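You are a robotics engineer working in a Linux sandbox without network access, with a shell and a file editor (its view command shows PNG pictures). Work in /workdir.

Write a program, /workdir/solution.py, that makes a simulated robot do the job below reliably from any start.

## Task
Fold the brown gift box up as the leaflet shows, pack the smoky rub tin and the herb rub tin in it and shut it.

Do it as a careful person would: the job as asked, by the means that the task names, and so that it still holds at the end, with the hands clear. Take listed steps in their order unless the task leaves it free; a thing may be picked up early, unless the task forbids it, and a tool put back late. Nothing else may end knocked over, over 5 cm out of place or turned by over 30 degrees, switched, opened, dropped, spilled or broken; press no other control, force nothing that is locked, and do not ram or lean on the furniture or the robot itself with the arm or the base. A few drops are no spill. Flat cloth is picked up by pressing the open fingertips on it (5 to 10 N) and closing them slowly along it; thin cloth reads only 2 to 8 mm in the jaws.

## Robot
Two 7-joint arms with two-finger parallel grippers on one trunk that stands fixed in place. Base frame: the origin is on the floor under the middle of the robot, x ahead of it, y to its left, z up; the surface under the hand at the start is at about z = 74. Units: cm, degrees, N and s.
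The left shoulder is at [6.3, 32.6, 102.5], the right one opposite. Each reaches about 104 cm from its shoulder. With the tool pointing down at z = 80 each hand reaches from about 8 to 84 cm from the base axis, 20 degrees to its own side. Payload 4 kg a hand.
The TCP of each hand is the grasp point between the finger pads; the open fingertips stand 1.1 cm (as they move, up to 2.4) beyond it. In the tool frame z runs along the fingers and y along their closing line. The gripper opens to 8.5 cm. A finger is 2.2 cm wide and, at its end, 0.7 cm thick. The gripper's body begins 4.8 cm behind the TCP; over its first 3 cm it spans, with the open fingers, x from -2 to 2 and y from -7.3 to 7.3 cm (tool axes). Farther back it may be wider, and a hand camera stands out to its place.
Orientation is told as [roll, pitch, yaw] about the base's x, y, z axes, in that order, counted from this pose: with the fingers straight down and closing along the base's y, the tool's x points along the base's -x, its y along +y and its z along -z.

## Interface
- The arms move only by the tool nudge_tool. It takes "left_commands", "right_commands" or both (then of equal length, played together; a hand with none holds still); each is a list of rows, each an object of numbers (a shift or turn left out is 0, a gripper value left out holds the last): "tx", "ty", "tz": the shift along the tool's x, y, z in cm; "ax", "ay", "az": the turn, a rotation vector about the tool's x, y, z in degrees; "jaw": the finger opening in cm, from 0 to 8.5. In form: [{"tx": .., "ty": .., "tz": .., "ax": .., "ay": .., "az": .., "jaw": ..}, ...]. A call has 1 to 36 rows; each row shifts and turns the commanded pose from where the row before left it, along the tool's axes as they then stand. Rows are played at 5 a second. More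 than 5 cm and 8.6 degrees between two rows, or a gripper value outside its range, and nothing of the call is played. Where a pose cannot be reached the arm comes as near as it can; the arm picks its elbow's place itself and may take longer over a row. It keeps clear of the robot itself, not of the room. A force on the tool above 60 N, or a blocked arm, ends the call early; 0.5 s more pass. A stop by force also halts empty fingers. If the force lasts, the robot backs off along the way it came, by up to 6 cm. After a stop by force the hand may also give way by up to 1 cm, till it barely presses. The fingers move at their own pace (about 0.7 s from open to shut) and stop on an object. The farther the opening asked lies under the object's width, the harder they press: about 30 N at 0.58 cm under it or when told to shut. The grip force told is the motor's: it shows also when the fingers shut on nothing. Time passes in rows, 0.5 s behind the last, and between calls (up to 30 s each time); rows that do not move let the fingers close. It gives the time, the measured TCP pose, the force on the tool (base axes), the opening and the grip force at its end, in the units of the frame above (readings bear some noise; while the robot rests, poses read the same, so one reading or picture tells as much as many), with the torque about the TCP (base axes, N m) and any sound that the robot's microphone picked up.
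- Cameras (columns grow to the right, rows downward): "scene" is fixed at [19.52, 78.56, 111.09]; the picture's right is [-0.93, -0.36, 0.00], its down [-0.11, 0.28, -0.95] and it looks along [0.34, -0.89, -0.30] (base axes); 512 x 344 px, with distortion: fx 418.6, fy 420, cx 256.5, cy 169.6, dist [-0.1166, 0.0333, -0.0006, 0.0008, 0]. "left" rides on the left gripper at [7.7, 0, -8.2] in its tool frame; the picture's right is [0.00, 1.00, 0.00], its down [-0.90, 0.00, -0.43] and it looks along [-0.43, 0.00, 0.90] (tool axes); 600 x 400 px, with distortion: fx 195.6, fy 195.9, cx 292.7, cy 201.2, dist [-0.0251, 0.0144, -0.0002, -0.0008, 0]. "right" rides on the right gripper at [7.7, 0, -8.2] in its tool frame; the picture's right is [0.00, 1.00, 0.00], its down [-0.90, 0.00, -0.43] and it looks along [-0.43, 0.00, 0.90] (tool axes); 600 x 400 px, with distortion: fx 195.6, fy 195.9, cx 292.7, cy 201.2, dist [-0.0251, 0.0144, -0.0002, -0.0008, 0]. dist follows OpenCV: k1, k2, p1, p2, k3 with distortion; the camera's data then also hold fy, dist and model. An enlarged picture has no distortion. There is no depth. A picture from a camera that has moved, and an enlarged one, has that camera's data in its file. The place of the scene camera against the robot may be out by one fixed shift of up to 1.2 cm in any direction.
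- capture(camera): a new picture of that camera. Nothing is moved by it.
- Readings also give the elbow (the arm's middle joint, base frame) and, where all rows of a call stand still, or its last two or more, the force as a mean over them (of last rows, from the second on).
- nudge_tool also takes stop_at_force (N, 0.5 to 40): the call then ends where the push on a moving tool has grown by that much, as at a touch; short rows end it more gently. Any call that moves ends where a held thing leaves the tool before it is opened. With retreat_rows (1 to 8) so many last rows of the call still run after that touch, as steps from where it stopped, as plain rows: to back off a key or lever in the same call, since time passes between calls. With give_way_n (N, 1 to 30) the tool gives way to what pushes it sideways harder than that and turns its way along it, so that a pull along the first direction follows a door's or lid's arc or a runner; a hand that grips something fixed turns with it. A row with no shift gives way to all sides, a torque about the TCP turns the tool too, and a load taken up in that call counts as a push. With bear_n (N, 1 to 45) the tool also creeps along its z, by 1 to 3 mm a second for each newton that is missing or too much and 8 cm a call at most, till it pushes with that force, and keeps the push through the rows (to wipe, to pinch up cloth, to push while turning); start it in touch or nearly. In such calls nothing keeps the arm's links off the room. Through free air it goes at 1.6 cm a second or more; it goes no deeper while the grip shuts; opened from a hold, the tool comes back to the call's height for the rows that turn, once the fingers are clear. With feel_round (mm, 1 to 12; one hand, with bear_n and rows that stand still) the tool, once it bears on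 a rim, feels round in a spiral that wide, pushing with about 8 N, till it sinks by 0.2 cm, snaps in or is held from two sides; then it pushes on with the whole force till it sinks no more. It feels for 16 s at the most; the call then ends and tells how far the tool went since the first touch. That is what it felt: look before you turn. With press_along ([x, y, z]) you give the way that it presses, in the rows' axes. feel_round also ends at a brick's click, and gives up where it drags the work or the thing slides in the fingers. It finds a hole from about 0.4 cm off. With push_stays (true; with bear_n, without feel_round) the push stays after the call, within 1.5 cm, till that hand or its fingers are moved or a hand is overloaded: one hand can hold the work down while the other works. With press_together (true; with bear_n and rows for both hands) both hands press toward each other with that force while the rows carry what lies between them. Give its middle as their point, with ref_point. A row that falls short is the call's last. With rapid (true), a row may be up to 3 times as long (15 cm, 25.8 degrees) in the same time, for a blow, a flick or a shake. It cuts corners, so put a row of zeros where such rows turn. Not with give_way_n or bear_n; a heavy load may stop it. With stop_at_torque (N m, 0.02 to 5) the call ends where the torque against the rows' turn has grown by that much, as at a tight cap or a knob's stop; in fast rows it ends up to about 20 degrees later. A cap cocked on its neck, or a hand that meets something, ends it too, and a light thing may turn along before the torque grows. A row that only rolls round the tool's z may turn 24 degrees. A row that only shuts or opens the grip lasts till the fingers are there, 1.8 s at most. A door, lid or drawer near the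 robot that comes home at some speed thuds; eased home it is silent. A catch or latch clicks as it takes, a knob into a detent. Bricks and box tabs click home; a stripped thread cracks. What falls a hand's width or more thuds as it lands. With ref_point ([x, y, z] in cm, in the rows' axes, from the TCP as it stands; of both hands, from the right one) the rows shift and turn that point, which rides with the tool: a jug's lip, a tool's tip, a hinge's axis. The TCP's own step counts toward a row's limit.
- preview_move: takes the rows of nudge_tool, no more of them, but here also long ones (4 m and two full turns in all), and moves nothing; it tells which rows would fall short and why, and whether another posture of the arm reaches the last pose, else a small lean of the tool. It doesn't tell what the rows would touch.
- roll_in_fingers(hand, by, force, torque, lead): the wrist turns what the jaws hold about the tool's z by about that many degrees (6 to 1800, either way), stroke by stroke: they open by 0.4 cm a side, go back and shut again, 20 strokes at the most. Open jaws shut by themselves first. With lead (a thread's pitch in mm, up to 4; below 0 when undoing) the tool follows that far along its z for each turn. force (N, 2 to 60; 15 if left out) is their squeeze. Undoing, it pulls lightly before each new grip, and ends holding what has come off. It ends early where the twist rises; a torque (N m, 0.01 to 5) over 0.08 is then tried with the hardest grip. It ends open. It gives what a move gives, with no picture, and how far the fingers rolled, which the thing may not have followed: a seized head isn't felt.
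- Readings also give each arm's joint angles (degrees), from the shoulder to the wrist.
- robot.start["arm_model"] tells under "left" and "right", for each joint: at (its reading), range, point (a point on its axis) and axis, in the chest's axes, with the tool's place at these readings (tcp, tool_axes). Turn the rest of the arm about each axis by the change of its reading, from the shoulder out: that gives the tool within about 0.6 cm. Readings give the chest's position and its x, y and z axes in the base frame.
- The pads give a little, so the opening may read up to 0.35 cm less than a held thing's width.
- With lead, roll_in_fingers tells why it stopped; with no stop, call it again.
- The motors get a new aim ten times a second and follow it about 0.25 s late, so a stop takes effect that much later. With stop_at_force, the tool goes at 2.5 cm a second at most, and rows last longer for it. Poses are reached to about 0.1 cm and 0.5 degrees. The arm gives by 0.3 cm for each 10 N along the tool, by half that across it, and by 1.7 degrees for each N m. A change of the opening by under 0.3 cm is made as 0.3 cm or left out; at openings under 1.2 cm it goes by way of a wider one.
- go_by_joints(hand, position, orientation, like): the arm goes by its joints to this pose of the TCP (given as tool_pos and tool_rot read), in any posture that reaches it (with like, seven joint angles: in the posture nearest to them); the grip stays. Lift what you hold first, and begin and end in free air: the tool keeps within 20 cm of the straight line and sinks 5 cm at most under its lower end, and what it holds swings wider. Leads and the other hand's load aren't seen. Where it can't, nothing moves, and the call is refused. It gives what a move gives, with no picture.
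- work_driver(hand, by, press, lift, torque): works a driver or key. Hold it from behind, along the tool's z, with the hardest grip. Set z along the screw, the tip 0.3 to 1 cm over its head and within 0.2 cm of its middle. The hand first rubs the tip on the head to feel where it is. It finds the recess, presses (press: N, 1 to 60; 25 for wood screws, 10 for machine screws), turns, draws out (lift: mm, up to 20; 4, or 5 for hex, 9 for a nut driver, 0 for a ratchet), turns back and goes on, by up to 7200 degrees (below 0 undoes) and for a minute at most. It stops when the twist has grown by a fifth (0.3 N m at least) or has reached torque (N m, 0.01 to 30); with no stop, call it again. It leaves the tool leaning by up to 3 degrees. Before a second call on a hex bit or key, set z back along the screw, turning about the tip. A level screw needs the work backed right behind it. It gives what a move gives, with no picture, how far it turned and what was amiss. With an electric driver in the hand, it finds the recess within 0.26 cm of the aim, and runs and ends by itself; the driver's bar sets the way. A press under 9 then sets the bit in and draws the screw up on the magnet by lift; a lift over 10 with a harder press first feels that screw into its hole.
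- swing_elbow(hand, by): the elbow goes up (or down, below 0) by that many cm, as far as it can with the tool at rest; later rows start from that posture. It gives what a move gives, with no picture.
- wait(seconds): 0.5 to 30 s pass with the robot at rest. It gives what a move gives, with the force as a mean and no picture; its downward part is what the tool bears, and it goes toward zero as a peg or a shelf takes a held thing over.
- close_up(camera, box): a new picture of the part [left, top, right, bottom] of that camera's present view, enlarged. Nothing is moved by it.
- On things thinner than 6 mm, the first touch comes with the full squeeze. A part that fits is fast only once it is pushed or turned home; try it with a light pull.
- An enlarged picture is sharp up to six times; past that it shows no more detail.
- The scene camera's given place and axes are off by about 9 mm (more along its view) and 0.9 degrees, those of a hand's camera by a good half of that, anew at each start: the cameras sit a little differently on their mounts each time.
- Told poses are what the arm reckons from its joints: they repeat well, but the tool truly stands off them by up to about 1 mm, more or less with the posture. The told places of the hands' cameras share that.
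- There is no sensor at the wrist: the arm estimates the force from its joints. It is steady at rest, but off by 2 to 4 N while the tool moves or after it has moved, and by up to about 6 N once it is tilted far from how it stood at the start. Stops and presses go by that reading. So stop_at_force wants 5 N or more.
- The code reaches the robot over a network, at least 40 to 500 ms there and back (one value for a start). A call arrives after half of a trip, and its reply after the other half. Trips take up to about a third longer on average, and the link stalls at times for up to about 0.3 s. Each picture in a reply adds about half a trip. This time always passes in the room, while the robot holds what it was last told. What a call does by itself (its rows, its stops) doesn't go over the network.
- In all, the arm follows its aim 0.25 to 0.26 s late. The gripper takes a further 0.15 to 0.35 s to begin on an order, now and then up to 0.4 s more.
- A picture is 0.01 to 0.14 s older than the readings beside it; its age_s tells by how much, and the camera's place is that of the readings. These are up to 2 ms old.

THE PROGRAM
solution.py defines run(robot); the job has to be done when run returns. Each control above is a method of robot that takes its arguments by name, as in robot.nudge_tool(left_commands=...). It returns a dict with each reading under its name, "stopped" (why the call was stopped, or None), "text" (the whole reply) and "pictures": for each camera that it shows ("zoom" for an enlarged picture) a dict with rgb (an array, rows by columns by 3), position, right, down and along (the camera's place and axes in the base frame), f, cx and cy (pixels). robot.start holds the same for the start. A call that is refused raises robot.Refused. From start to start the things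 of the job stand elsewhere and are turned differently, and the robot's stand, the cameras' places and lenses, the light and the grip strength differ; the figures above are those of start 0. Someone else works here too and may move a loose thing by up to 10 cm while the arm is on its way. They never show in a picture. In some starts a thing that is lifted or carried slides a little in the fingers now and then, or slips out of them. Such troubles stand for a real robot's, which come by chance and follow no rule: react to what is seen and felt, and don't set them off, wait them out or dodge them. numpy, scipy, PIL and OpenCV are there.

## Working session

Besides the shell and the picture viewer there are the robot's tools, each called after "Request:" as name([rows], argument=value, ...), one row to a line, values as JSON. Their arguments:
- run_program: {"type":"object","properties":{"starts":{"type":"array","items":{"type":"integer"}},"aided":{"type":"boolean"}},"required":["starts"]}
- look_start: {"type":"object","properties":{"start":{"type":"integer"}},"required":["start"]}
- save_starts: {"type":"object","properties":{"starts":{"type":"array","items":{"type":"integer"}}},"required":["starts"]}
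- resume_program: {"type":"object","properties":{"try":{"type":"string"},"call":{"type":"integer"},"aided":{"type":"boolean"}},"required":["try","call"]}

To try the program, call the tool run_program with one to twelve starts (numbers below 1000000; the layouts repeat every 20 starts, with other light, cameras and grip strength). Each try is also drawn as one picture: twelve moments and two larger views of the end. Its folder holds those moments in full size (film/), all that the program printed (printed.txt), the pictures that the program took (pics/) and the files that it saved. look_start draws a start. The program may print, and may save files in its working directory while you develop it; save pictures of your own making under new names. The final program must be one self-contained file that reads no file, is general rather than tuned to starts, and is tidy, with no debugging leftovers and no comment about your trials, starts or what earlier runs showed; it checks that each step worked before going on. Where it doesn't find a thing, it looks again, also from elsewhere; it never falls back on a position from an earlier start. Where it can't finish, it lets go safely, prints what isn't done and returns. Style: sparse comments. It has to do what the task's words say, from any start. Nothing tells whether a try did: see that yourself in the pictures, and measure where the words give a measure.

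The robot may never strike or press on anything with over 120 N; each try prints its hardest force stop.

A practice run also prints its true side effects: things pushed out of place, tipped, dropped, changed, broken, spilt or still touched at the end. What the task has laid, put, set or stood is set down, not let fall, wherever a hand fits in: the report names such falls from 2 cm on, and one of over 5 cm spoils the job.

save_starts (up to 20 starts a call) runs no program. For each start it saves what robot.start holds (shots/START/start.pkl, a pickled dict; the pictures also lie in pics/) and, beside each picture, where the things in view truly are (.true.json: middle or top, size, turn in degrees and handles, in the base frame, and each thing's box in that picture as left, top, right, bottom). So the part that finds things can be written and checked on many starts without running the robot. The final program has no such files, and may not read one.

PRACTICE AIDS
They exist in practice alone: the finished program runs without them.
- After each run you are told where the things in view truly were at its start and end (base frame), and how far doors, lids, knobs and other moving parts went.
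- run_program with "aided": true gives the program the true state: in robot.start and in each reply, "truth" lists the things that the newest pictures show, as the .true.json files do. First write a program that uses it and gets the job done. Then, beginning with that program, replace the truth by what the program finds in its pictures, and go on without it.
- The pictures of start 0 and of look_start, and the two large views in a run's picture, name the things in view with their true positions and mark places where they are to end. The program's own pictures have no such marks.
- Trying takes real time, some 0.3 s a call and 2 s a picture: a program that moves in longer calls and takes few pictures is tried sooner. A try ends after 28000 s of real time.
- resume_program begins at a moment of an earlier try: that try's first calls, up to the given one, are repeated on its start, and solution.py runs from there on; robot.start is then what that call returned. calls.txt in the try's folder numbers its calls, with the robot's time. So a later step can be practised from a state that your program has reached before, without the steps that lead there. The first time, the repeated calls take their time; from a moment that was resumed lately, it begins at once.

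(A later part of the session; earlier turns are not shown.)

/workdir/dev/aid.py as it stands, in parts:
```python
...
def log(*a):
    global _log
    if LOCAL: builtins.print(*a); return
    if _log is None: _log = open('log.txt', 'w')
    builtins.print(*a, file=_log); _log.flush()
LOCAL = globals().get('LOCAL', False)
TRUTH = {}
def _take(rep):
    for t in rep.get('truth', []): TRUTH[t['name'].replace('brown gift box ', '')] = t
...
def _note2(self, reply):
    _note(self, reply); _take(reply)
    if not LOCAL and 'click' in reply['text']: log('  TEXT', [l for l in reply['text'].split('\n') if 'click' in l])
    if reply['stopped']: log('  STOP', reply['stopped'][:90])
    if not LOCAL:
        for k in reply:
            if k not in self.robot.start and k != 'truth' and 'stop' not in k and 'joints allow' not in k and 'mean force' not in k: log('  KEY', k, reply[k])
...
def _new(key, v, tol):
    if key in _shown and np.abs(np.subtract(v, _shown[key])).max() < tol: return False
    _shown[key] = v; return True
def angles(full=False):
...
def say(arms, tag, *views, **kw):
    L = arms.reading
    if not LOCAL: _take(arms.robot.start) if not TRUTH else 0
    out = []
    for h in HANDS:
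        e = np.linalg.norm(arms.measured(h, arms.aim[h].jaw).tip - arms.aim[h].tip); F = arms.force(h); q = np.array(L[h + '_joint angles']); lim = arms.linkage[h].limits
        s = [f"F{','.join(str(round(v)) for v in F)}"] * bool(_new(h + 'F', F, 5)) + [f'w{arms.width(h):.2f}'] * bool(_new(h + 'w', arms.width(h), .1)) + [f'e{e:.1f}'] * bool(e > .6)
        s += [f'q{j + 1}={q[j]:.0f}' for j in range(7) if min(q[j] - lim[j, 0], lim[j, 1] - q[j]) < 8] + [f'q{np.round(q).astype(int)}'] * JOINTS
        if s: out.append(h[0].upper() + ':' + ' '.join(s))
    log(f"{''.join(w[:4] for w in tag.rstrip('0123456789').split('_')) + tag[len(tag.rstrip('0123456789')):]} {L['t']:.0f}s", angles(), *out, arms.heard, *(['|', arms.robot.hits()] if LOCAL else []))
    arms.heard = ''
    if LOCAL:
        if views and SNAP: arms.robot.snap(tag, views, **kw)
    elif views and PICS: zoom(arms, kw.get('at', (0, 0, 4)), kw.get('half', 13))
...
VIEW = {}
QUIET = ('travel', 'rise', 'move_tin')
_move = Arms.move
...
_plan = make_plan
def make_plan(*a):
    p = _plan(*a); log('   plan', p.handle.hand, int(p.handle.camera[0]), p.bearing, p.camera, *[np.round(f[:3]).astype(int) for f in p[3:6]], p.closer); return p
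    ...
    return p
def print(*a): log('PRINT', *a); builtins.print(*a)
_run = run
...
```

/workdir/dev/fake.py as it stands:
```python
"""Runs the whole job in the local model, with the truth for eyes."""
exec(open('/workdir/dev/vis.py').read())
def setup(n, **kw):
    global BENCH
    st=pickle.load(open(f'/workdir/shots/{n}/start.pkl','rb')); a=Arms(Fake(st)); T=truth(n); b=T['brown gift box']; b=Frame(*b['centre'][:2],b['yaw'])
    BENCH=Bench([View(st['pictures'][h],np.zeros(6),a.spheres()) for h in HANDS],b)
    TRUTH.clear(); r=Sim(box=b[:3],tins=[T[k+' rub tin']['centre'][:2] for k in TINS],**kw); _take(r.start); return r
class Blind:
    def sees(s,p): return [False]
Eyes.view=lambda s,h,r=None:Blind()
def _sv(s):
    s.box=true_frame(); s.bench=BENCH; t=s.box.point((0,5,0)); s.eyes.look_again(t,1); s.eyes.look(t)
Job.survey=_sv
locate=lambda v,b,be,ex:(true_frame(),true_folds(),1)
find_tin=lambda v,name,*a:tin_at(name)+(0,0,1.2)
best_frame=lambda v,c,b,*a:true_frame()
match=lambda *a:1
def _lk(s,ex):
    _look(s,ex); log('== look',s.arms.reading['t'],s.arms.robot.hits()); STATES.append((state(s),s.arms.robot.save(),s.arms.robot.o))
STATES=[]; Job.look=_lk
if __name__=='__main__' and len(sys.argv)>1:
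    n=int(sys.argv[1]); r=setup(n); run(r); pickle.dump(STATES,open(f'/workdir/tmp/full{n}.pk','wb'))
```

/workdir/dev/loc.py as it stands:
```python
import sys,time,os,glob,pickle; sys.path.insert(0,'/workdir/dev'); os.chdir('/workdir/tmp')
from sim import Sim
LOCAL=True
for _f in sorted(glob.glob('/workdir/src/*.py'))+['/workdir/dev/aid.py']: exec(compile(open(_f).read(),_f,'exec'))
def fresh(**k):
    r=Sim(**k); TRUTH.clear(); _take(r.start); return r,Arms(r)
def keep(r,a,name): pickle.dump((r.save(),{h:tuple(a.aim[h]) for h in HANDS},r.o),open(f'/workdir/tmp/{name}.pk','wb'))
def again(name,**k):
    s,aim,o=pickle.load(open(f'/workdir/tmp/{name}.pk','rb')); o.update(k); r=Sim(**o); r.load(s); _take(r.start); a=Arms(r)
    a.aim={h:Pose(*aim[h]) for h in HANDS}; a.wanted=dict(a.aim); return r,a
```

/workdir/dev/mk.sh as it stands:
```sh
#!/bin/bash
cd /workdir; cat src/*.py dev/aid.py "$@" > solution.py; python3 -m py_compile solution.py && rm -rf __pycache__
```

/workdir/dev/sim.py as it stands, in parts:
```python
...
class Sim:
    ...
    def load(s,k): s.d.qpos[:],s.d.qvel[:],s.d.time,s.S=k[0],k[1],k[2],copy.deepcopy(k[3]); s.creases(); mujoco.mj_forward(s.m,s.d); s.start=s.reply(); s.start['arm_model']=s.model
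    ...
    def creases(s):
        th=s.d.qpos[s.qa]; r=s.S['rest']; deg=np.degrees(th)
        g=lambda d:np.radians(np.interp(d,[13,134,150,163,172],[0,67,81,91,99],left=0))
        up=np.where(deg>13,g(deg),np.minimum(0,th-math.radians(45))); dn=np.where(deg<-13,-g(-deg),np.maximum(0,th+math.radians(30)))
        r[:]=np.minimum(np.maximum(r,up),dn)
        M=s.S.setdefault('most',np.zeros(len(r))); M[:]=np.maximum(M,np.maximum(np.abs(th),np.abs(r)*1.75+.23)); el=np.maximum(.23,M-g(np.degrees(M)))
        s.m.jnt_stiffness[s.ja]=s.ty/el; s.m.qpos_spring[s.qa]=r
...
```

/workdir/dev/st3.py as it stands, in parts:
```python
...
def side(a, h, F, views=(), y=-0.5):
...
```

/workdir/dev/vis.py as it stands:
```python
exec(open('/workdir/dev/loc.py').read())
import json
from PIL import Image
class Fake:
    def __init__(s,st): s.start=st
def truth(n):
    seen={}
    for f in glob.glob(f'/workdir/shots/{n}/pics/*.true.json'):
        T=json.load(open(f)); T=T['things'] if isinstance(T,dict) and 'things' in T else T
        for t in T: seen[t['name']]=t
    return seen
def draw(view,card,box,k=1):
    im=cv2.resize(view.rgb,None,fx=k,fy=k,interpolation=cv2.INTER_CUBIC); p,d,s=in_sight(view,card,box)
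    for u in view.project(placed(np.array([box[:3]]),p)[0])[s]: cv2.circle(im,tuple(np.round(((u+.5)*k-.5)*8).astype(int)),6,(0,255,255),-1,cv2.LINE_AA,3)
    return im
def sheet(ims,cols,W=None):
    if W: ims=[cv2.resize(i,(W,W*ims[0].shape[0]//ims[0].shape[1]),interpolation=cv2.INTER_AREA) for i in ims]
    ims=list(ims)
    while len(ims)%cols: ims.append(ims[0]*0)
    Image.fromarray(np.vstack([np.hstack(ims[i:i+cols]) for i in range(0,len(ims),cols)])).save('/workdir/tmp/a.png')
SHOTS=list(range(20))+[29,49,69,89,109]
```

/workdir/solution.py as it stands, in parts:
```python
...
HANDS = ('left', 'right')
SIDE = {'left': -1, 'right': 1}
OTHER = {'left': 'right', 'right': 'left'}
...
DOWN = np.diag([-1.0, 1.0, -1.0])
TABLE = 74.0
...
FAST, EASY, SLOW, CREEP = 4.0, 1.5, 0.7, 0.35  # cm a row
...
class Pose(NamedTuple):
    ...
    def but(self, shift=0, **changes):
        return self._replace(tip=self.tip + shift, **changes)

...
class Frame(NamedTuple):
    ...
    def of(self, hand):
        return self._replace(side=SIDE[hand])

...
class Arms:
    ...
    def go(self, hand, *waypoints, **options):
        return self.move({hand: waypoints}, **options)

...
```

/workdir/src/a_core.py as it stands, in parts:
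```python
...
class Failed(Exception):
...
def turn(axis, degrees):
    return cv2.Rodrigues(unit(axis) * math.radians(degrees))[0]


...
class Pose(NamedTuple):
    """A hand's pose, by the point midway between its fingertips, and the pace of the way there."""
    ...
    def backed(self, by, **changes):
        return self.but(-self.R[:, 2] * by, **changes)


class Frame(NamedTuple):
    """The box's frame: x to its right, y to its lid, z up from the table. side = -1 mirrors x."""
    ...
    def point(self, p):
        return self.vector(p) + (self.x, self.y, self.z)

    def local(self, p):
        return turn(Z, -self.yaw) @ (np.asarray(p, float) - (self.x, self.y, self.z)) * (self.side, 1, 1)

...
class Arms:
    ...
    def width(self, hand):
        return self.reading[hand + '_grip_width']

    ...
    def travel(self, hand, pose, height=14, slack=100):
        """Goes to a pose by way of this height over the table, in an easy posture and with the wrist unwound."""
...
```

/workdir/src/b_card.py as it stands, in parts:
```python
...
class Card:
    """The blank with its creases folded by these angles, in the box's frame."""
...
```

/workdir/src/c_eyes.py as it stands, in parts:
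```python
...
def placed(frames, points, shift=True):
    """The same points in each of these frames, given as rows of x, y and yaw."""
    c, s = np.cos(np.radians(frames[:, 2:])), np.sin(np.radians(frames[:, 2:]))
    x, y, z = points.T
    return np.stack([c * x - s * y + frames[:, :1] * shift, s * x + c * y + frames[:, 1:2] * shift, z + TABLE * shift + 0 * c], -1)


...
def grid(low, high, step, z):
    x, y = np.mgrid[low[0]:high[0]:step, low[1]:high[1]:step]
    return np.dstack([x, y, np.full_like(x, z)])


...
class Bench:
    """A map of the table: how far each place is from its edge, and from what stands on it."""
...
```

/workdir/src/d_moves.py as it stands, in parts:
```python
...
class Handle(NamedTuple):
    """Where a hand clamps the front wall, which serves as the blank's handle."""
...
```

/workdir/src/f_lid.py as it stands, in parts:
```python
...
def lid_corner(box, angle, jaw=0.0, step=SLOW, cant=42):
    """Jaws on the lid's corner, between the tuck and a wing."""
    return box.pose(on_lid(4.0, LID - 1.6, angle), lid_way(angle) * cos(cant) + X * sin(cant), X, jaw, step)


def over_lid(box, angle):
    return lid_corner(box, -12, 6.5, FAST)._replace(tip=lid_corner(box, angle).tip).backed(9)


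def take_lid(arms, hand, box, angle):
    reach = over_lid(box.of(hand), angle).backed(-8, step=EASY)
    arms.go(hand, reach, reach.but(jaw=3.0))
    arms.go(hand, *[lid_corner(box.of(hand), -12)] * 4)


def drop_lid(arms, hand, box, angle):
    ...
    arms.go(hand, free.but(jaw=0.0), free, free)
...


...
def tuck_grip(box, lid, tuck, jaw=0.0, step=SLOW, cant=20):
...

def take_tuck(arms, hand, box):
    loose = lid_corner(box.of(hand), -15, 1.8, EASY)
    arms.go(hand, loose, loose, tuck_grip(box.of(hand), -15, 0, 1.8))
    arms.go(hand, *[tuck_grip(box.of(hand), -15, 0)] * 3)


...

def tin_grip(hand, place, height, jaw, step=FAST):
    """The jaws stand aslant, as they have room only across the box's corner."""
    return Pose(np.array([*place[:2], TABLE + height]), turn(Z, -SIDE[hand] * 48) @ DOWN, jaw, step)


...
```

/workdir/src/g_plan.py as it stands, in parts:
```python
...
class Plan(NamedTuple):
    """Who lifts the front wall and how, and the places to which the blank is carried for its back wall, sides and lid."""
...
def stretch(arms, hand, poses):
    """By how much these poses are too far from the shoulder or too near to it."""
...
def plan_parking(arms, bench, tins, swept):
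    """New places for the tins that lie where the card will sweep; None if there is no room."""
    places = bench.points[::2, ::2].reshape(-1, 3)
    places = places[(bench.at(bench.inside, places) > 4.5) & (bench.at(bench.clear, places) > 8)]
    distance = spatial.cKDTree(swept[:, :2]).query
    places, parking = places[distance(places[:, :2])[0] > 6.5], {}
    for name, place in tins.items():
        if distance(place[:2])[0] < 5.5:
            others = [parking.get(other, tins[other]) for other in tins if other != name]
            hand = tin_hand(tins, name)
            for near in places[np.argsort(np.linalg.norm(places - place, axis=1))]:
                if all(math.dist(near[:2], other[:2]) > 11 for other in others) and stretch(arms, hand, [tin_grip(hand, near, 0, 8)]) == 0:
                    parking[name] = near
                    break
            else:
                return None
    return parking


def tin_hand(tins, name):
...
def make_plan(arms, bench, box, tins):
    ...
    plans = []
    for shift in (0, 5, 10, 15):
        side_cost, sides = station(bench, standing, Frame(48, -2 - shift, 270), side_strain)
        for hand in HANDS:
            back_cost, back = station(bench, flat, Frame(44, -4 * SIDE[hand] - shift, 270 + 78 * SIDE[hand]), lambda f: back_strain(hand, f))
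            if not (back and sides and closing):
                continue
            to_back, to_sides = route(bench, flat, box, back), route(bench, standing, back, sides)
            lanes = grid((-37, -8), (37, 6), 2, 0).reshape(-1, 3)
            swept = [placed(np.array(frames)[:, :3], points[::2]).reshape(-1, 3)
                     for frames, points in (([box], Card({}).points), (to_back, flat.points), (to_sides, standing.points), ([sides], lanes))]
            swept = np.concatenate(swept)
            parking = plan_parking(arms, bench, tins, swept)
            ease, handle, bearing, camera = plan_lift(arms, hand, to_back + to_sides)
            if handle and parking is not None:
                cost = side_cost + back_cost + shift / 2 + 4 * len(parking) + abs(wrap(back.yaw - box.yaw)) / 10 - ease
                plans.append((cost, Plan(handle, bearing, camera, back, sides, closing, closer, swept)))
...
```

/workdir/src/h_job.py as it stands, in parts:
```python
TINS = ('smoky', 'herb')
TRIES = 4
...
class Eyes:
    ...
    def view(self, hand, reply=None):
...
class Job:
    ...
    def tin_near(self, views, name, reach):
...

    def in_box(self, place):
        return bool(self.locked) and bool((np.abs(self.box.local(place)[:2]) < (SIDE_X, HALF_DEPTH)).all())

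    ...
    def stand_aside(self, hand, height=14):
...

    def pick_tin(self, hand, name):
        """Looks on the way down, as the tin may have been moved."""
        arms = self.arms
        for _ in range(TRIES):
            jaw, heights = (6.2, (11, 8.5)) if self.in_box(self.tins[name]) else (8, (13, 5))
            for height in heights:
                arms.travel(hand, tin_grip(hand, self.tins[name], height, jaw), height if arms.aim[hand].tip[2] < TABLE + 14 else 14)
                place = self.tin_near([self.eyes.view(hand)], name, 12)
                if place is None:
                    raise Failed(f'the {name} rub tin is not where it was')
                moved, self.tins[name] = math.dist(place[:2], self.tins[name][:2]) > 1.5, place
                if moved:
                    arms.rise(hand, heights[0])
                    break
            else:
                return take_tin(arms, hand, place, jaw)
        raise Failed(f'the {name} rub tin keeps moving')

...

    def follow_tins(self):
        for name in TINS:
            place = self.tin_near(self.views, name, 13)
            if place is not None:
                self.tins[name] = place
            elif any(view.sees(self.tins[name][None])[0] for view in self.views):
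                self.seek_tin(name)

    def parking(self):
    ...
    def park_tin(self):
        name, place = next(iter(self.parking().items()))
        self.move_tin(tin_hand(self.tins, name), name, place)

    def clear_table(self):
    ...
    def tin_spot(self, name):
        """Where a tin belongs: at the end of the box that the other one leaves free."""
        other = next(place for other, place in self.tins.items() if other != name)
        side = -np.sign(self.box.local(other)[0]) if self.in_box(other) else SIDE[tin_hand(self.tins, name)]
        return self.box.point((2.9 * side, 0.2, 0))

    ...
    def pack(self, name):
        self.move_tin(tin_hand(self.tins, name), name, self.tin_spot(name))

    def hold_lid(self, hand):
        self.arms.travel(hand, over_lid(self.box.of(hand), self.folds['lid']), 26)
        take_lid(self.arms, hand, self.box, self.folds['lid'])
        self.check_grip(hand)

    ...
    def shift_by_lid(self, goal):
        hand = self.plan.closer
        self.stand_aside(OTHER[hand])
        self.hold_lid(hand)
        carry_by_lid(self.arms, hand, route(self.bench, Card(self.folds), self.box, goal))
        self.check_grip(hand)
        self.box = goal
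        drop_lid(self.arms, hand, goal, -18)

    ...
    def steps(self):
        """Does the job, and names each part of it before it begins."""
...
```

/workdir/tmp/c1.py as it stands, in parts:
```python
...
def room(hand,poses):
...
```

```bash
cd /workdir; python3 - <<'E'
p='src/f_lid.py'; s=open(p).read()
s=s.replace('''def take_tuck(arms, hand, box):
    loose = lid_corner(box.of(hand), -15, 1.8, EASY)
    arms.go(hand, loose, loose, tuck_grip(box.of(hand), -15, 0, 1.8))
    arms.go(hand, *[tuck_grip(box.of(hand), -15, 0)] * 3)
''','''def drop_lid_upward(arms, hand, box):
    loose, upright = lid_corner(box.of(hand), -15, 1.8, EASY), tuck_grip(box.of(hand), -18, 0, 3.0, EASY)
    arms.go(hand, loose, loose, upright, upright.backed(6))


def over_tuck(box, lid):
    return tuck_grip(box, -15, 0, 5.0, FAST)._replace(tip=tuck_grip(box, lid, 0).tip).backed(6)


def take_tuck(arms, hand, box, lid):
    arms.go(hand, over_tuck(box.of(hand), lid).backed(-6, step=EASY), tuck_grip(box.of(hand), -15, 0, 2.5))
    arms.go(hand, *[tuck_grip(box.of(hand), -15, 0)] * 3)
''')
open(p,'w').write(s)
p='src/h_job.py'; s=open(p).read()
s=s.replace("drop_lid(self.arms, hand, goal, -18)","drop_lid_upward(self.arms, hand, goal)")
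s=s.replace('''        self.hold_lid(hand)
        take_tuck(self.arms, hand, self.box)
''','''        self.arms.travel(hand, over_tuck(self.box.of(hand), self.folds['lid']), 26)
        take_tuck(self.arms, hand, self.box, self.folds['lid'])
''')
open(p,'w').write(s)
p='dev/aid.py'; s=open(p).read()
s=s.replace("def print(*a): log('PRINT', *a); builtins.print(*a)","if not LOCAL:\n    def print(*a): log('PRINT', *a); builtins.print(*a)")
s=s.replace("[f'w{arms.width(h):.2f}'] * bool(_new(h + 'w', arms.width(h), .1))","[f'w{arms.width(h):.2f}'] * bool(not (LOCAL and arms.aim[h].jaw == 0 and arms.reading[h + '_grasp_force'] < 29) and _new(h + 'w', arms.width(h), .1))")
s=s.replace("    arms.heard = ''\n","    arms.heard = arms.heard if 'lock' in tag else ''\n")
open(p,'w').write(s)
E
echo "OVERRIDE = True" > dev/over.py
(timeout 560 python3 dev/fake.py 19 > tmp/f19.txt 2>&1 &) ; timeout 560 python3 dev/fake.py 14 > tmp/f14.txt 2>&1; sleep 15; for n in 14 19; do grep -E "Trying|Not done|END|LIMIT|UNREACH|plan|Error|TRUNK" tmp/f$n.txt | cut -c1-170; done; dev/mk.sh dev/over.py
```

```text
   plan left 1 45 1 [ 42   6 192] [ 48   2 270] [ 46  21 225] left
taketin1 25s box(34.9,15.3,0.0) -124 t0 L:F0,0,0 w7.94 q4=144 R:F0,0,0 w8.45  | L-LIMIT4=144 L-UNREACH=2
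taketin2 27s  L:w5.04 q4=144  | L-UNREACH=2 L-LIMIT4=144 Lpad:SRT=11
settin1 34s   | L-UNREACH=1 L-LIMIT4=142 Lpad:SRT=16
liftfronwall1 79s  L:w3.86 q4=145 R:F0,-1,38 e1.6  | L-LIMIT4=145 L-UNREACH=2 Lpad:table=2 Rpad:floor=12
liftfronwall2 82s  L:F-22,17,6 w4.21 e1.0 q4=144 R:e1.6  | L-UNREACH=2 L-LIMIT4=144 Lpad:table=7 Rpad:floor=20
liftfronwall3 85s FW=5 box(35.2,15.1,0.0) -125 t0 L:F2,-1,3 w3.89 q4=145 R:e1.6  | L-LIMIT4=145 Rpad:floor=19 Lpad:table=6 L-UNREACH=1
liftfronwall4 89s FW=59 L:q4=139 R:e1.6  | L-UNREACH=1 L-LIMIT4=142 Lpad:table=4 Rpad:floor=18
carr1 104s FW=69 box(42.1,5.9,0.0) -168 t0 R:w0.59  | L-UNREACH=6 L-LIMIT4=143
foldear3 230s BW=96 LFE=158  | L-LIMIT7=172 Lpad:LFE=3
foldear4 232s LFE=87 L:q7=173  | Lpad:LFE=2 L-LIMIT7=173
takelid1 530s L=-42 R:w3.03  | R-LIMIT6=115 Rpad:TF=1 Rpad:lid=0
foldwing1 539s BW=85 box(41.2,-15.5,0.0) -66 t0 L:w0.37 R:w0.59  | Lpad:LLW=2 L-LIMIT4=142
foldwing2 541s  L:q4=144  | L-LIMIT4=144 L-UNREACH=5
== look 552.4 L-UNREACH=3 L-LIMIT4=144 R-LIMIT6=115
foldwing2 571s LLW=98 L:q4=145  | Rpad:lid=7 Rpad2:lid=11 Rpad:TF=4 Rpad2:TF=8 Rpad:RLW=4 Rpad2:RLW=5 Lpad:LLW=3 L-LIMIT4=145 L-UNREACH=2
== look 582.5 L-UNREACH=1 L-LIMIT4=142
foldwing1 604s RLW=155 LLW=98 box(40.5,-13.4,0.0) -66 t0 L:F2,1,2  | Lpad:lid=10 Lpad2:lid=11 Lpad:TF=5 Lpad2:TF=10 R-LIMIT6=115 Rpad:RLW=12
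== look 650.1 L-LIMIT6=117
== look 676.3 L-LIMIT6=117
takelid1 686s L=-45 TF=32 LLW=121 L:F6,-8,24 w3.16 e1.0  | L-LIMIT6=114 Lpad:LLW=28 Lpad2:TF=3 Lpad:TF=3
== look 699.9 L-LIMIT6=117
takelid1 710s L=-44 TF=31 LLW=124 L:F4,-9,23 w3.10 e1.0  | L-LIMIT6=117 L-UNREACH=3 Lpad:LLW=28 Lpad2:TF=3 Lpad:TF=3
droplidupwa1 716s L=-37 TF=11 box(45.6,20.6,0.0) -129 t0 L:F0,0,0 w2.84 q6=114 R:w0.59  | Lpad:lid=18 Lpad2:lid=10 Lpad:TF=4 Lpad2:TF=10 L-LIMIT6=114
== look 723.1 L-UNREACH=1 L-LIMIT6=114
taketuck1 733s L=-22 L:w2.36 R:w0.09  | L-LIMIT6=114 L-UNREACH=2 Lpad:TF=0
Not done, from shutting the lid on: it did not work in several tries
END FW=83 BW=91 L=38 TF=57 ROW=89 RWT=90 RIW=89 RFE=90 RBE=90 RLW=87 LOW=89 LWT=91 LIW=87 LFE=90 LBE=90 LLW=98 box(43.5,22.4,0.0) -137 t0
   plan right -1 -45 1 [ 44  -4 348] [ 48  -2 270] [ 46 -21 315] right
carr1 55s FW=69 box(44.1,-3.9,0.0) -12 t0  | R-LIMIT4=143
Trying again: the arm was stopped: force in row 21
taketin1 470s  R:w7.94 q4=144  | R-LIMIT4=144
taketin2 471s  R:w5.04 q4=144  | R-LIMIT4=144 Rpad:HRT=11
settin1 479s   | R-LIMIT4=142 Rpad:HRT=17
== look 577.4 R-LIMIT6=117
taketuck1 587s L=-21 R:w2.35  | R-LIMIT6=116 R-UNREACH=2 Rpad2:TF=0
END FW=83 BW=91 L=91 TF=88 ROW=89 RWT=90 RIW=89 RFE=90 RBE=90 RLW=94 LOW=89 LWT=91 LIW=87 LFE=90 LBE=90 LLW=93 box(45.8,-20.5,0.0) -48 t0
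```

```bash
cd /workdir; grep -B4 -A2 "Trying" tmp/f19.txt | cut -c1-220; python3 - <<'E'
p='src/f_lid.py'; s=open(p).read()
i=s.index("def tin_grip(")
s=s[:i]+'''class Tongs(NamedTuple):
    """How a hand holds a tin. The jaws stand aslant, as they have room only across the box's corner."""
    hand: str
    tilt: float = 0.0

    def pose(self, place, height, jaw=4.3, step=FAST):
        return Pose(np.array([*place[:2], TABLE + height]), turn(Z, -SIDE[self.hand] * 48) @ DOWN @ turn(Y, self.tilt), jaw, step)


def take_tin(arms, tongs, place, jaw):
    height = place[2] - TABLE - TIN_HEIGHT + 0.8
    arms.go(tongs.hand, tongs.pose(place, height + 3.2, jaw, EASY), tongs.pose(place, height, jaw, EASY))
    arms.go(tongs.hand, *[tongs.pose(place, height)] * 3)


def holds_tin(arms, hand):
    return 4.65 < arms.width(hand) < 5.4


def tin_way(tongs, start, goal, crossed):
    """The legs of a tin's way: low over the bare table, and higher only from where something is to be crossed."""
    held = lambda place, height, step=2.5: tongs.pose(place, height, step=step)
    edge = next((place for place in np.linspace(start, goal, 41) if crossed(place)), None)
    if edge is None:
        return [[held(start, 2.2, EASY)], [held(goal, 2.2)]]
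    return [[held(start, 2.2, EASY)], [held(edge, 2.2)], [held(edge, 8.5), held(goal, 8.5)]]


def set_tin(arms, tongs, place, floor, jaw):
    arms.go(tongs.hand, tongs.pose(place, floor + 2, step=EASY), tongs.pose(place, floor + 0.75, step=CREEP))
    arms.go(tongs.hand, *[tongs.pose(place, floor + 0.75, jaw, EASY)] * 3)
    arms.go(tongs.hand, tongs.pose(place, 9, jaw, EASY))
'''
open(p,'w').write(s)
p='src/g_plan.py'; s=open(p).read()
s=s.replace('''    """New places for the tins that lie where the card will sweep; None if there is no room."""''','''    """New places for the tins that lie where the card will sweep or are awkward to reach; None if there is no room."""''')
s=s.replace('''        if distance(place[:2])[0] < 5.5:
            others = [parking.get(other, tins[other]) for other in tins if other != name]
            hand = tin_hand(tins, name)
''','''        hand = tin_hand(tins, name)
        strain = lambda spot: stretch(arms, hand, [Tongs(hand).pose(spot, height) for height in (0, 13)])
        if distance(place[:2])[0] < 5.5 or strain(place) > 3:
            others = [parking.get(other, tins[other]) for other in tins if other != name]
''')
s=s.replace("and stretch(arms, hand, [tin_grip(hand, near, 0, 8)]) == 0:","and strain(near) == 0:")
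s=s.replace('''def make_plan(''','''def tongs_for(arms, hand, *places):
    """Upright jaws, unless the arm needs them tilted to reach these places."""
    strain = lambda tongs: max(3, stretch(arms, hand, [tongs.pose(place, height) for place in places for height in (0, 13)]))
    return min((Tongs(hand, tilt) for tilt in (0, 12, -12, 24, -24)), key=strain)


def make_plan(''')
open(p,'w').write(s)
p='src/h_job.py'; s=open(p).read()
i=s.index("    def pick_tin("); j=s.index("    def follow_tins(")
s=s[:i]+'''    def pick_tin(self, name, goal):
        """Looks on the way down, as the tin may have been moved."""
        arms, hand = self.arms, tin_hand(self.tins, name)
        self.stand_aside(OTHER[hand])
        for _ in range(TRIES):
            tongs = Tongs(hand) if self.in_box(goal) else tongs_for(arms, hand, self.tins[name], goal)
            jaw, heights = (6.2, (13, 8.5)) if self.in_box(self.tins[name]) else (8, (13, 5))
            arms.travel(hand, tongs.pose(self.tins[name], heights[0], jaw), heights[0])
            for height in heights:
                arms.go(hand, *[tongs.pose(self.tins[name], height, jaw)] * 2)
                place = self.tin_near([self.eyes.view(hand)], name, 12)
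                if place is None:
                    raise Failed(f'the {name} rub tin is not where it was')
                moved, self.tins[name] = math.dist(place[:2], self.tins[name][:2]) > 1.5, place
                if moved:
                    break
            else:
                take_tin(arms, tongs, place, jaw)
                return tongs
        raise Failed(f'the {name} rub tin keeps moving')

    def move_tin(self, name, goal):
        arms, tongs = self.arms, self.pick_tin(name, goal)
        points = placed(np.array([self.box[:3]]), Card(self.folds).points)[0]
        things = np.array([*points[points[:, 2] < TABLE + 7], *[place for other, place in self.tins.items() if other != name]])
        for waypoints in tin_way(tongs, self.tins[name], goal, lambda place: np.linalg.norm((things - place)[:, :2], axis=1).min() < 9):
            if holds_tin(arms, tongs.hand):
                arms.go(tongs.hand, *waypoints)
        if not holds_tin(arms, tongs.hand):
            raise Failed(f'the {name} rub tin is not in the fingers')
        self.tins[name] = goal
        set_tin(arms, tongs, goal, *((0.4, 5.7) if self.in_box(goal) else (0, 8)))

'''+s[j:]
s=s.replace('''        name, place = next(iter(self.parking().items()))
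        self.move_tin(tin_hand(self.tins, name), name, place)
''','''        self.move_tin(*next(iter(self.parking().items())))
''')
s=s.replace("self.move_tin(tin_hand(self.tins, name), name, self.tin_spot(name))","self.move_tin(name, self.tin_spot(name))")
open(p,'w').write(s)
E
sed -i "s/QUIET = ('travel', 'rise', 'move_tin')/QUIET = ('travel', 'rise', 'move_tin', 'pick_tin')/" dev/aid.py
(timeout 560 python3 dev/fake.py 15 > tmp/f15.txt 2>&1 &) ; timeout 560 python3 dev/fake.py 6 > tmp/f6.txt 2>&1; sleep 15; for n in 15 6; do grep -E "Trying|Not done|END|LIMIT|UNREACH|plan|Error|TRUNK|settin3" tmp/f$n.txt | cut -c1-170; done; dev/mk.sh dev/over.py
```

```text
takehand2 212s FW=76 L:w0.61 R:w0.25  | 
holddown1 213s FW=90 R:F-1,1,11  | 
  STOP force in row 21
foldear1 221s FW=92 BW=118 L=-36 ROW=2 LOW=-10 LWT=4 LIW=3 LBE=21 box(47.0,-3.5,0.4) -86 t3 L:F5,2,0 w0.49 R:F-5,-2,0  | Lpad:LBE=49
Trying again: the arm was stopped: force in row 21
letgo1 222s BW=112 L=-32 LWT=7 LIW=0 LBE=26 box(47.5,-2.8,0.3) -84 t2 L:F12,9,7 w2.36 R:F-14,-16,5 w0.41 e0.7  | Rpad2:FW=31 Lpad:LBE=17 Lcoupler:LLW=0
letgo2 224s FW=90 BW=97 L=-37 LOW=-1 LWT=-0 LBE=8 box(48.6,-2.9,0.1) -90 t0 L:F0,0,0 R:F-1,1,2 w0.26  | Rpad2:FW=31 Lcoupler:LLW=2 Lpad:LBE=12 Lfollower:LLW=1
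   plan left 1 45 1 [ 46   4 192] [ 48   0 270] [ 46  21 225] left
foldear1 173s BW=146 L=-59 RBE=-57 LBE=-28 LLW=30 box(47.9,-1.1,0.0) -90 t0 L:F6,23,13 e1.0 R:F-10,-16,1 e0.7  | Rpad2:FW=33 L-LIMIT7=172 Lpad:LBE=49 Rcoupler:lid=5 Rcoup
foldear2 176s BW=93 L=-38 RBE=-43 LBE=-9 LLW=10 box(48.2,-0.4,0.0) -90 t0 L:F0,0,0 w0.34 q7=174 R:F-1,0,2  | Rpad2:FW=30 Lpad:BW=12 Rcoupler:lid=6 Rcoupler:RLW=5 Lbase:LL
foldear3 183s BW=96 LFE=158  | L-LIMIT7=173 Lpad:LFE=2
foldear4 185s LFE=87 L:w0.13 q7=173  | Lpad:LFE=2 L-LIMIT7=173
Trying again: the arm was stopped: force in row 21
settin3 456s   | Lcoupler:lid=1 Lcoupler:LWT=0
settin3 480s L=-37 RLW=-2 box(39.7,10.3,0.0) -101 t0  | Rpalm:RLW=2
settin3 504s L=-37  | Rbase:RLW=1 Rpalm:RLW=0 Rspring:RLW=0
settin3 528s L=-37 TF=-0 box(28.0,39.1,0.0) -132 t0  | Rbase:lid=7 Rdriver:TF=4 Rcoupler:TF=2
settin1 549s L=-54 box(23.6,54.7,0.0) -136 t0  | Rpad:HRT=16 Rcoupler:TF=3 Rpalm:TF=2 Rbase:TF=6 Rspring:TF=2 Rspring:lid=1 R-UNREACH=1 R-LIMIT4=5 Rspring:RLW=3 Rpalm:RLW
settin3 552s L=-36 R:q4=2  | Rbase:lid=1 Rcoupler:TF=1 Rbase:RLW=2 R-LIMIT4=2 R-UNREACH=0
== look 556.9 Rcoupler:TF=0 R-UNREACH=5 R-LIMIT4=2
Not done, from packing the herb rub tin on: it did not work in several tries
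END FW=83 BW=91 L=-37 ROW=89 RWT=90 RIW=89 RFE=90 RBE=90 RLW=-2 LOW=89 LWT=91 LIW=87 LFE=90 LBE=90 LLW=10 box(23.6,54.8,0.0) -136 t0
   plan left 1 30 1 [ 44   4 192] [ 48  -2 270] [ 46 -21 315] right
settin3 35s   | 
settin3 56s   | 
foldear1 212s FW=93 BW=123 ROW=2 LOW=-10 LWT=5 LIW=2 LBE=18 box(47.0,-2.7,0.4) -87 t3 L:F6,2,2 R:F-6,-2,0  | Rpad2:FW=32 L-LIMIT7=172 Lfollower:LBE=0 Lpad:LBE=50 Rcoupler
Trying again: the arm was stopped: force in row 21
foldear1 248s BW=81 LBE=154 L:w0.19 R:F1,-1,3  | Lpad:LBE=2 L-LIMIT7=173
foldear3 258s LFE=163 LBE=84  | L-LIMIT7=174 Lpad:LFE=3
foldear4 260s LFE=91 L:q7=174  | Lpad:LFE=2 L-LIMIT7=174
settin3 458s   | Lcoupler:lid=1
settin3 483s   | Rcoupler:lid=0 Rcoupler:RWT=1
== look 578.1 R-UNREACH=1
taketuck1 588s L=-21 R:w2.35  | R-LIMIT6=116 R-UNREACH=2 Rpad2:TF=0
END FW=83 BW=91 L=91 TF=88 ROW=89 RWT=90 RIW=89 RFE=90 RBE=90 RLW=94 LOW=89 LWT=91 LIW=87 LFE=90 LBE=90 LLW=93 box(45.4,-20.7,0.0) -47 t0
```

```bash
cd /workdir; python3 - <<'E'
p='src/f_lid.py'; s=open(p).read()
i=s.index("def tin_way("); j=s.index("def set_tin(")
s=s[:i]+'''def round_the_lid(box, start):
    """Places by which a tin from behind the box gets to its side."""
    x, y, _ = box.local(start)
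    x = math.copysign(max(abs(x), 22), x)
    return [box.point((x, y, 0)), box.point((math.copysign(22, x), min(y, 6), 0)), box.point((math.copysign(17, x), 0, 0))] if y > 2 else []


def tin_way(tongs, places, things):
    """The legs of a tin's way: low over the bare table, and higher from where something is to be crossed."""
    legs, height = [[tongs.pose(places[0], 2.2, step=EASY)]], 2.2
    for start, end in zip(places, places[1:]):
        for place in np.linspace(start, end, 30):
            needed = things[np.linalg.norm((things - place)[:, :2], axis=1) < 9, 2].max(initial=0) - TABLE + 2.7
            if needed > height + 0.5:
                legs.append([tongs.pose(place, height, step=2.5), tongs.pose(place, needed, step=2.5)])
                height = needed
        legs.append([tongs.pose(end, height, step=2.5)])
    return legs


'''+s[j:]
open(p,'w').write(s)
p='src/h_job.py'; s=open(p).read()
s=s.replace('''        things = np.array([*points[points[:, 2] < TABLE + 7], *[place for other, place in self.tins.items() if other != name]])
        for waypoints in tin_way(tongs, self.tins[name], goal, lambda place: np.linalg.norm((things - place)[:, :2], axis=1).min() < 9):
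''','''        things, start = np.array([*points[points[:, 2] < TABLE + 6], self.other_tin(name)]), self.tins[name]
        detour = round_the_lid(self.box, start) if self.in_box(goal) and not self.in_box(start) else []
        for waypoints in tin_way(tongs, [start, *detour, goal], things):
''')
s=s.replace('''        other = next(place for other, place in self.tins.items() if other != name)
''','''        other = self.other_tin(name)
''')
s=s.replace('''    def in_box(self, place):''','''    def other_tin(self, name):
        return self.tins[TINS[1 - TINS.index(name)]]

    def in_box(self, place):''')
open(p,'w').write(s)
p='src/g_plan.py'; s=open(p).read()
s=s.replace("lanes = grid((-37, -8), (37, 6), 2, 0).reshape(-1, 3)","lanes = np.concatenate([grid(low, high, 2, 0).reshape(-1, 3) for low, high in (((-37, -8), (37, 6)), ((-16, 6), (17, 17)))])")
open(p,'w').write(s)
p='dev/sim.py'; s=open(p).read()
s=s.replace("[13,134,150,163,172],[0,67,81,91,99]","[13,134,150,163,175],[0,67,77,83,86]")
open(p,'w').write(s)
E
(timeout 560 python3 dev/fake.py 15 > tmp/f15.txt 2>&1 &) ; timeout 560 python3 dev/fake.py 9 > tmp/f9.txt 2>&1; sleep 15; for n in 15 9; do grep -E "Trying|Not done|END|UNREACH|plan|Error|TRUNK|settin" tmp/f$n.txt | cut -c1-170; done; dev/mk.sh dev/over.py
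```

```text
   plan left 1 45 1 [ 46   4 192] [ 48   0 270] [ 46  21 225] left
settin1 378s   | Lpad:SRT=18
settin2 379s  L:w5.60  | Lpad:SRT=16
settin3 381s   | 
settin1 405s   | Rpad:HRT=17
settin2 406s  R:w5.60  | Rpad:HRT=16 Rcoupler:RWT=1 Rcoupler:RIW=0
settin3 408s   | 
Not done, from folding the left wing on: it did not work in several tries
END FW=83 BW=83 L=-37 ROW=89 RWT=91 RIW=88 RFE=90 RBE=90 LOW=89 LWT=91 LIW=88 LFE=90 LBE=90 box(48.5,0.1,0.0) -89 t0
   plan left 1 15 -1 [ 44   4 192] [ 48  -2 270] [ 46 -21 315] right
settin1 32s   | Lpad:SRT=18
settin2 33s  L:w7.94  | Lpad:SRT=16
settin3 35s   | 
settin1 400s   | Lpad:SRT=18
settin2 402s  L:w5.60  | Lpad:SRT=16 Lcoupler:LWT=1
settin3 403s   | 
settin1 426s   | Rpad:HRT=18
settin2 427s  R:w5.60  | Rpad:HRT=16 Rcoupler:RWT=1 Rcoupler:RIW=0
settin3 428s   | 
Not done, from folding the right wing on: it did not work in several tries
END FW=83 BW=83 L=-38 ROW=89 RWT=91 RIW=88 RFE=90 RBE=90 LOW=89 LWT=91 LIW=88 LFE=90 LBE=90 box(48.4,-2.0,0.0) -91 t0
```

```bash
cd /workdir; tail -n 18 tmp/f9.txt | cut -c1-200 | head -9; python3 - <<'E'
exec(open('/workdir/dev/vis.py').read())
b=Frame(0,0,0,0)
for a in (-12,-25,-37): print(a, np.round(lid_corner(b,a).tip,1))
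E
```

```text
droplid2 493s  L:w2.90  | 
== look 499.0 
takelid1 508s L=-41 L:w3.03  | Lpad:TF=0 Lpad:lid=1
takelid2 510s L=-38 L:w0.23  | Lpad:lid=0
foldwing1 521s  R:w0.61  | 
foldwing2 523s  L:w0.09  | 
droplid1 524s  L:w2.58  | 
droplid2 526s  L:w2.85  | 
== look 531.5 
-12 [ 4.   6.9 13.8]
-25 [ 4.   8.7 13.2]
-37 [ 4.  10.2 12.3]
```

```bash
cd /workdir; python3 - <<'E'
p='src/f_lid.py'; s=open(p).read()
s=s.replace("return lid_corner(box, -12, 6.5, FAST)._replace(tip=lid_corner(box, angle).tip).backed(9)","return lid_corner(box, -12, 7.0, FAST)._replace(tip=lid_corner(box, angle).backed(2.5).tip).backed(6.5)")
s=s.replace("reach = over_lid(box.of(hand), angle).backed(-8, step=EASY)\n    arms.go(hand, reach, reach.but(jaw=3.0))","reach = over_lid(box.of(hand), angle).backed(-8, step=EASY)\n    arms.go(hand, reach, lid_corner(box.of(hand), -14, 3.0).backed(0.5))")
open(p,'w').write(s)
p='src/h_job.py'; s=open(p).read()
s=s.replace('''    def hold_lid(self, hand):
        self.arms.travel(hand, over_lid(self.box.of(hand), self.folds['lid']), 26)
        take_lid(self.arms, hand, self.box, self.folds['lid'])
''','''    def lid_angle(self):
        return self.folds['lid'] + 1.6 * (self.folds['back wall'] - 90)

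    def hold_lid(self, hand):
        self.arms.travel(hand, over_lid(self.box.of(hand), self.lid_angle()), 26)
        take_lid(self.arms, hand, self.box, self.lid_angle())
''')
s=s.replace("over_tuck(self.box.of(hand), self.folds['lid'])","over_tuck(self.box.of(hand), self.lid_angle())").replace("take_tuck(self.arms, hand, self.box, self.folds['lid'])","take_tuck(self.arms, hand, self.box, self.lid_angle())")
open(p,'w').write(s)
E
cat >> dev/fake.py <<'E'
def job_at(n, t):
    st, save, o = min(pickle.load(open(f'/workdir/tmp/full{n}.pk','rb')), key=lambda s: abs(s[0]['t']-t))
    r=Sim(**o); r.load(save); TRUTH.clear(); _take(r.start); job=Job(r); load_state(job, st); return r, job
E
cat >> dev/aid.py <<'E'
def load_state(job, s):
    job.box, job.folds, job.tins, job.locked = Frame(*s['box']), dict(s['folds']), dict(s['tins']), set(s['locked'])
    for h in HANDS:
        job.eyes.errors[h][:] = s['errors'][h]; job.arms.aim[h] = job.arms.wanted[h] = Pose(*s['aim'][h])
    p = s['plan']; job.plan = p and Plan(Handle(*p[0]), p[1], p[2], *[Frame(*f) for f in p[3:6]], p[6], p[7].astype(float))
    job.bench = Bench.__new__(Bench); job.bench.points = grid(Bench.LOW, Bench.HIGH, Bench.STEP, TABLE); job.bench.inside, job.bench.clear = (a.astype(float) for a in s['bench'])
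def go_on(job):
    """Runs the steps from a loaded state on."""
    job.survey = lambda: None; seek = job.seek_tin; job.seek_tin = lambda n: None
    if job.locked or job.folds.get('left front ear', 0) > 30:
        bring = job.bring; job.clear_table = lambda: None; job.bring = lambda g, s: bring(g, s) if g is job.plan.closing else None
    if job.folds.get('tuck', 0) > 30: job.packed = lambda n: True
    try:
        for part in job.steps():
            if 'front wall' in part: job.seek_tin = seek; job.views = job.views or [job.eyes.view(h) for h in HANDS]
    except Failed as e: log('NOT DONE', part, e)
    if TRUTH: log('END', angles(True))
E
cat > tmp/t9.py <<'E'
import sys; A=sys.argv[1:]; sys.argv=sys.argv[:1]
exec(open('/workdir/dev/fake.py').read())
r,job=job_at(int(A[0]),float(A[1])); go_on(job)
E
(python3 tmp/t9.py 15 412 > tmp/f15.txt 2>&1 &); python3 tmp/t9.py 9 432 | cut -c1-150 | grep -E "take|look|END|NOT|Try"; sleep 3; tail -n 1 tmp/f15.txt;  dev/mk.sh dev/over.py
```

```text
takelid1 444s FW=83 BW=89 L=-20 ROW=89 RWT=91 RIW=88 RFE=90 RBE=90 LOW=89 LWT=91 LIW=88 LFE=90 LBE=90 box(48.4,-2.0,0.1) -90 t1 L:F0,0,0 w2.87 R:F0,0,
takelid2 446s L=-13 L:w0.27  | Lspring:TF=0 Lpad2:TF=8 Lpad:lid=12 Lpad:TF=4 Lpad2:lid=11
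== look 467.5 
takelid1 477s L=-21 R:w2.88  | Rspring:TF=0
takelid2 478s L=-13 R:w0.27  | Rspring:TF=0 Rpad2:TF=6 Rpad:lid=18 Rpad:TF=2 Rpad2:lid=10
== look 496.6 
takelid1 508s L=-20  | Rspring:TF=1
takelid2 510s L=-13 R:w0.27  | Rspring:TF=0 Rpad2:TF=6 Rpad:lid=17 Rpad:TF=2 Rpad2:lid=11
== look 525.2 R-UNREACH=1
taketuck1 535s L=-20 TF=2 R:w2.35  | R-LIMIT6=116 R-UNREACH=2 Rpad2:TF=0
taketuck2 537s L=-17 L:w0.22 R:w0.24  | Rpad2:TF=11 Rpad:TF=6
== look 556.8 
== look 589.8 
END FW=83 BW=91 L=92 TF=87 ROW=89 RWT=91 RIW=88 RFE=90 RBE=90 RLW=90 LOW=89 LWT=91 LIW=88 LFE=90 LBE=90 LLW=90 box(45.9,-20.4,0.0) -48 t0
END FW=83 BW=91 L=92 TF=87 ROW=89 RWT=90 RIW=88 RFE=90 RBE=90 RLW=90 LOW=89 LWT=91 LIW=88 LFE=90 LBE=90 LLW=90 box(45.9,20.4,0.0) -132 t0
```

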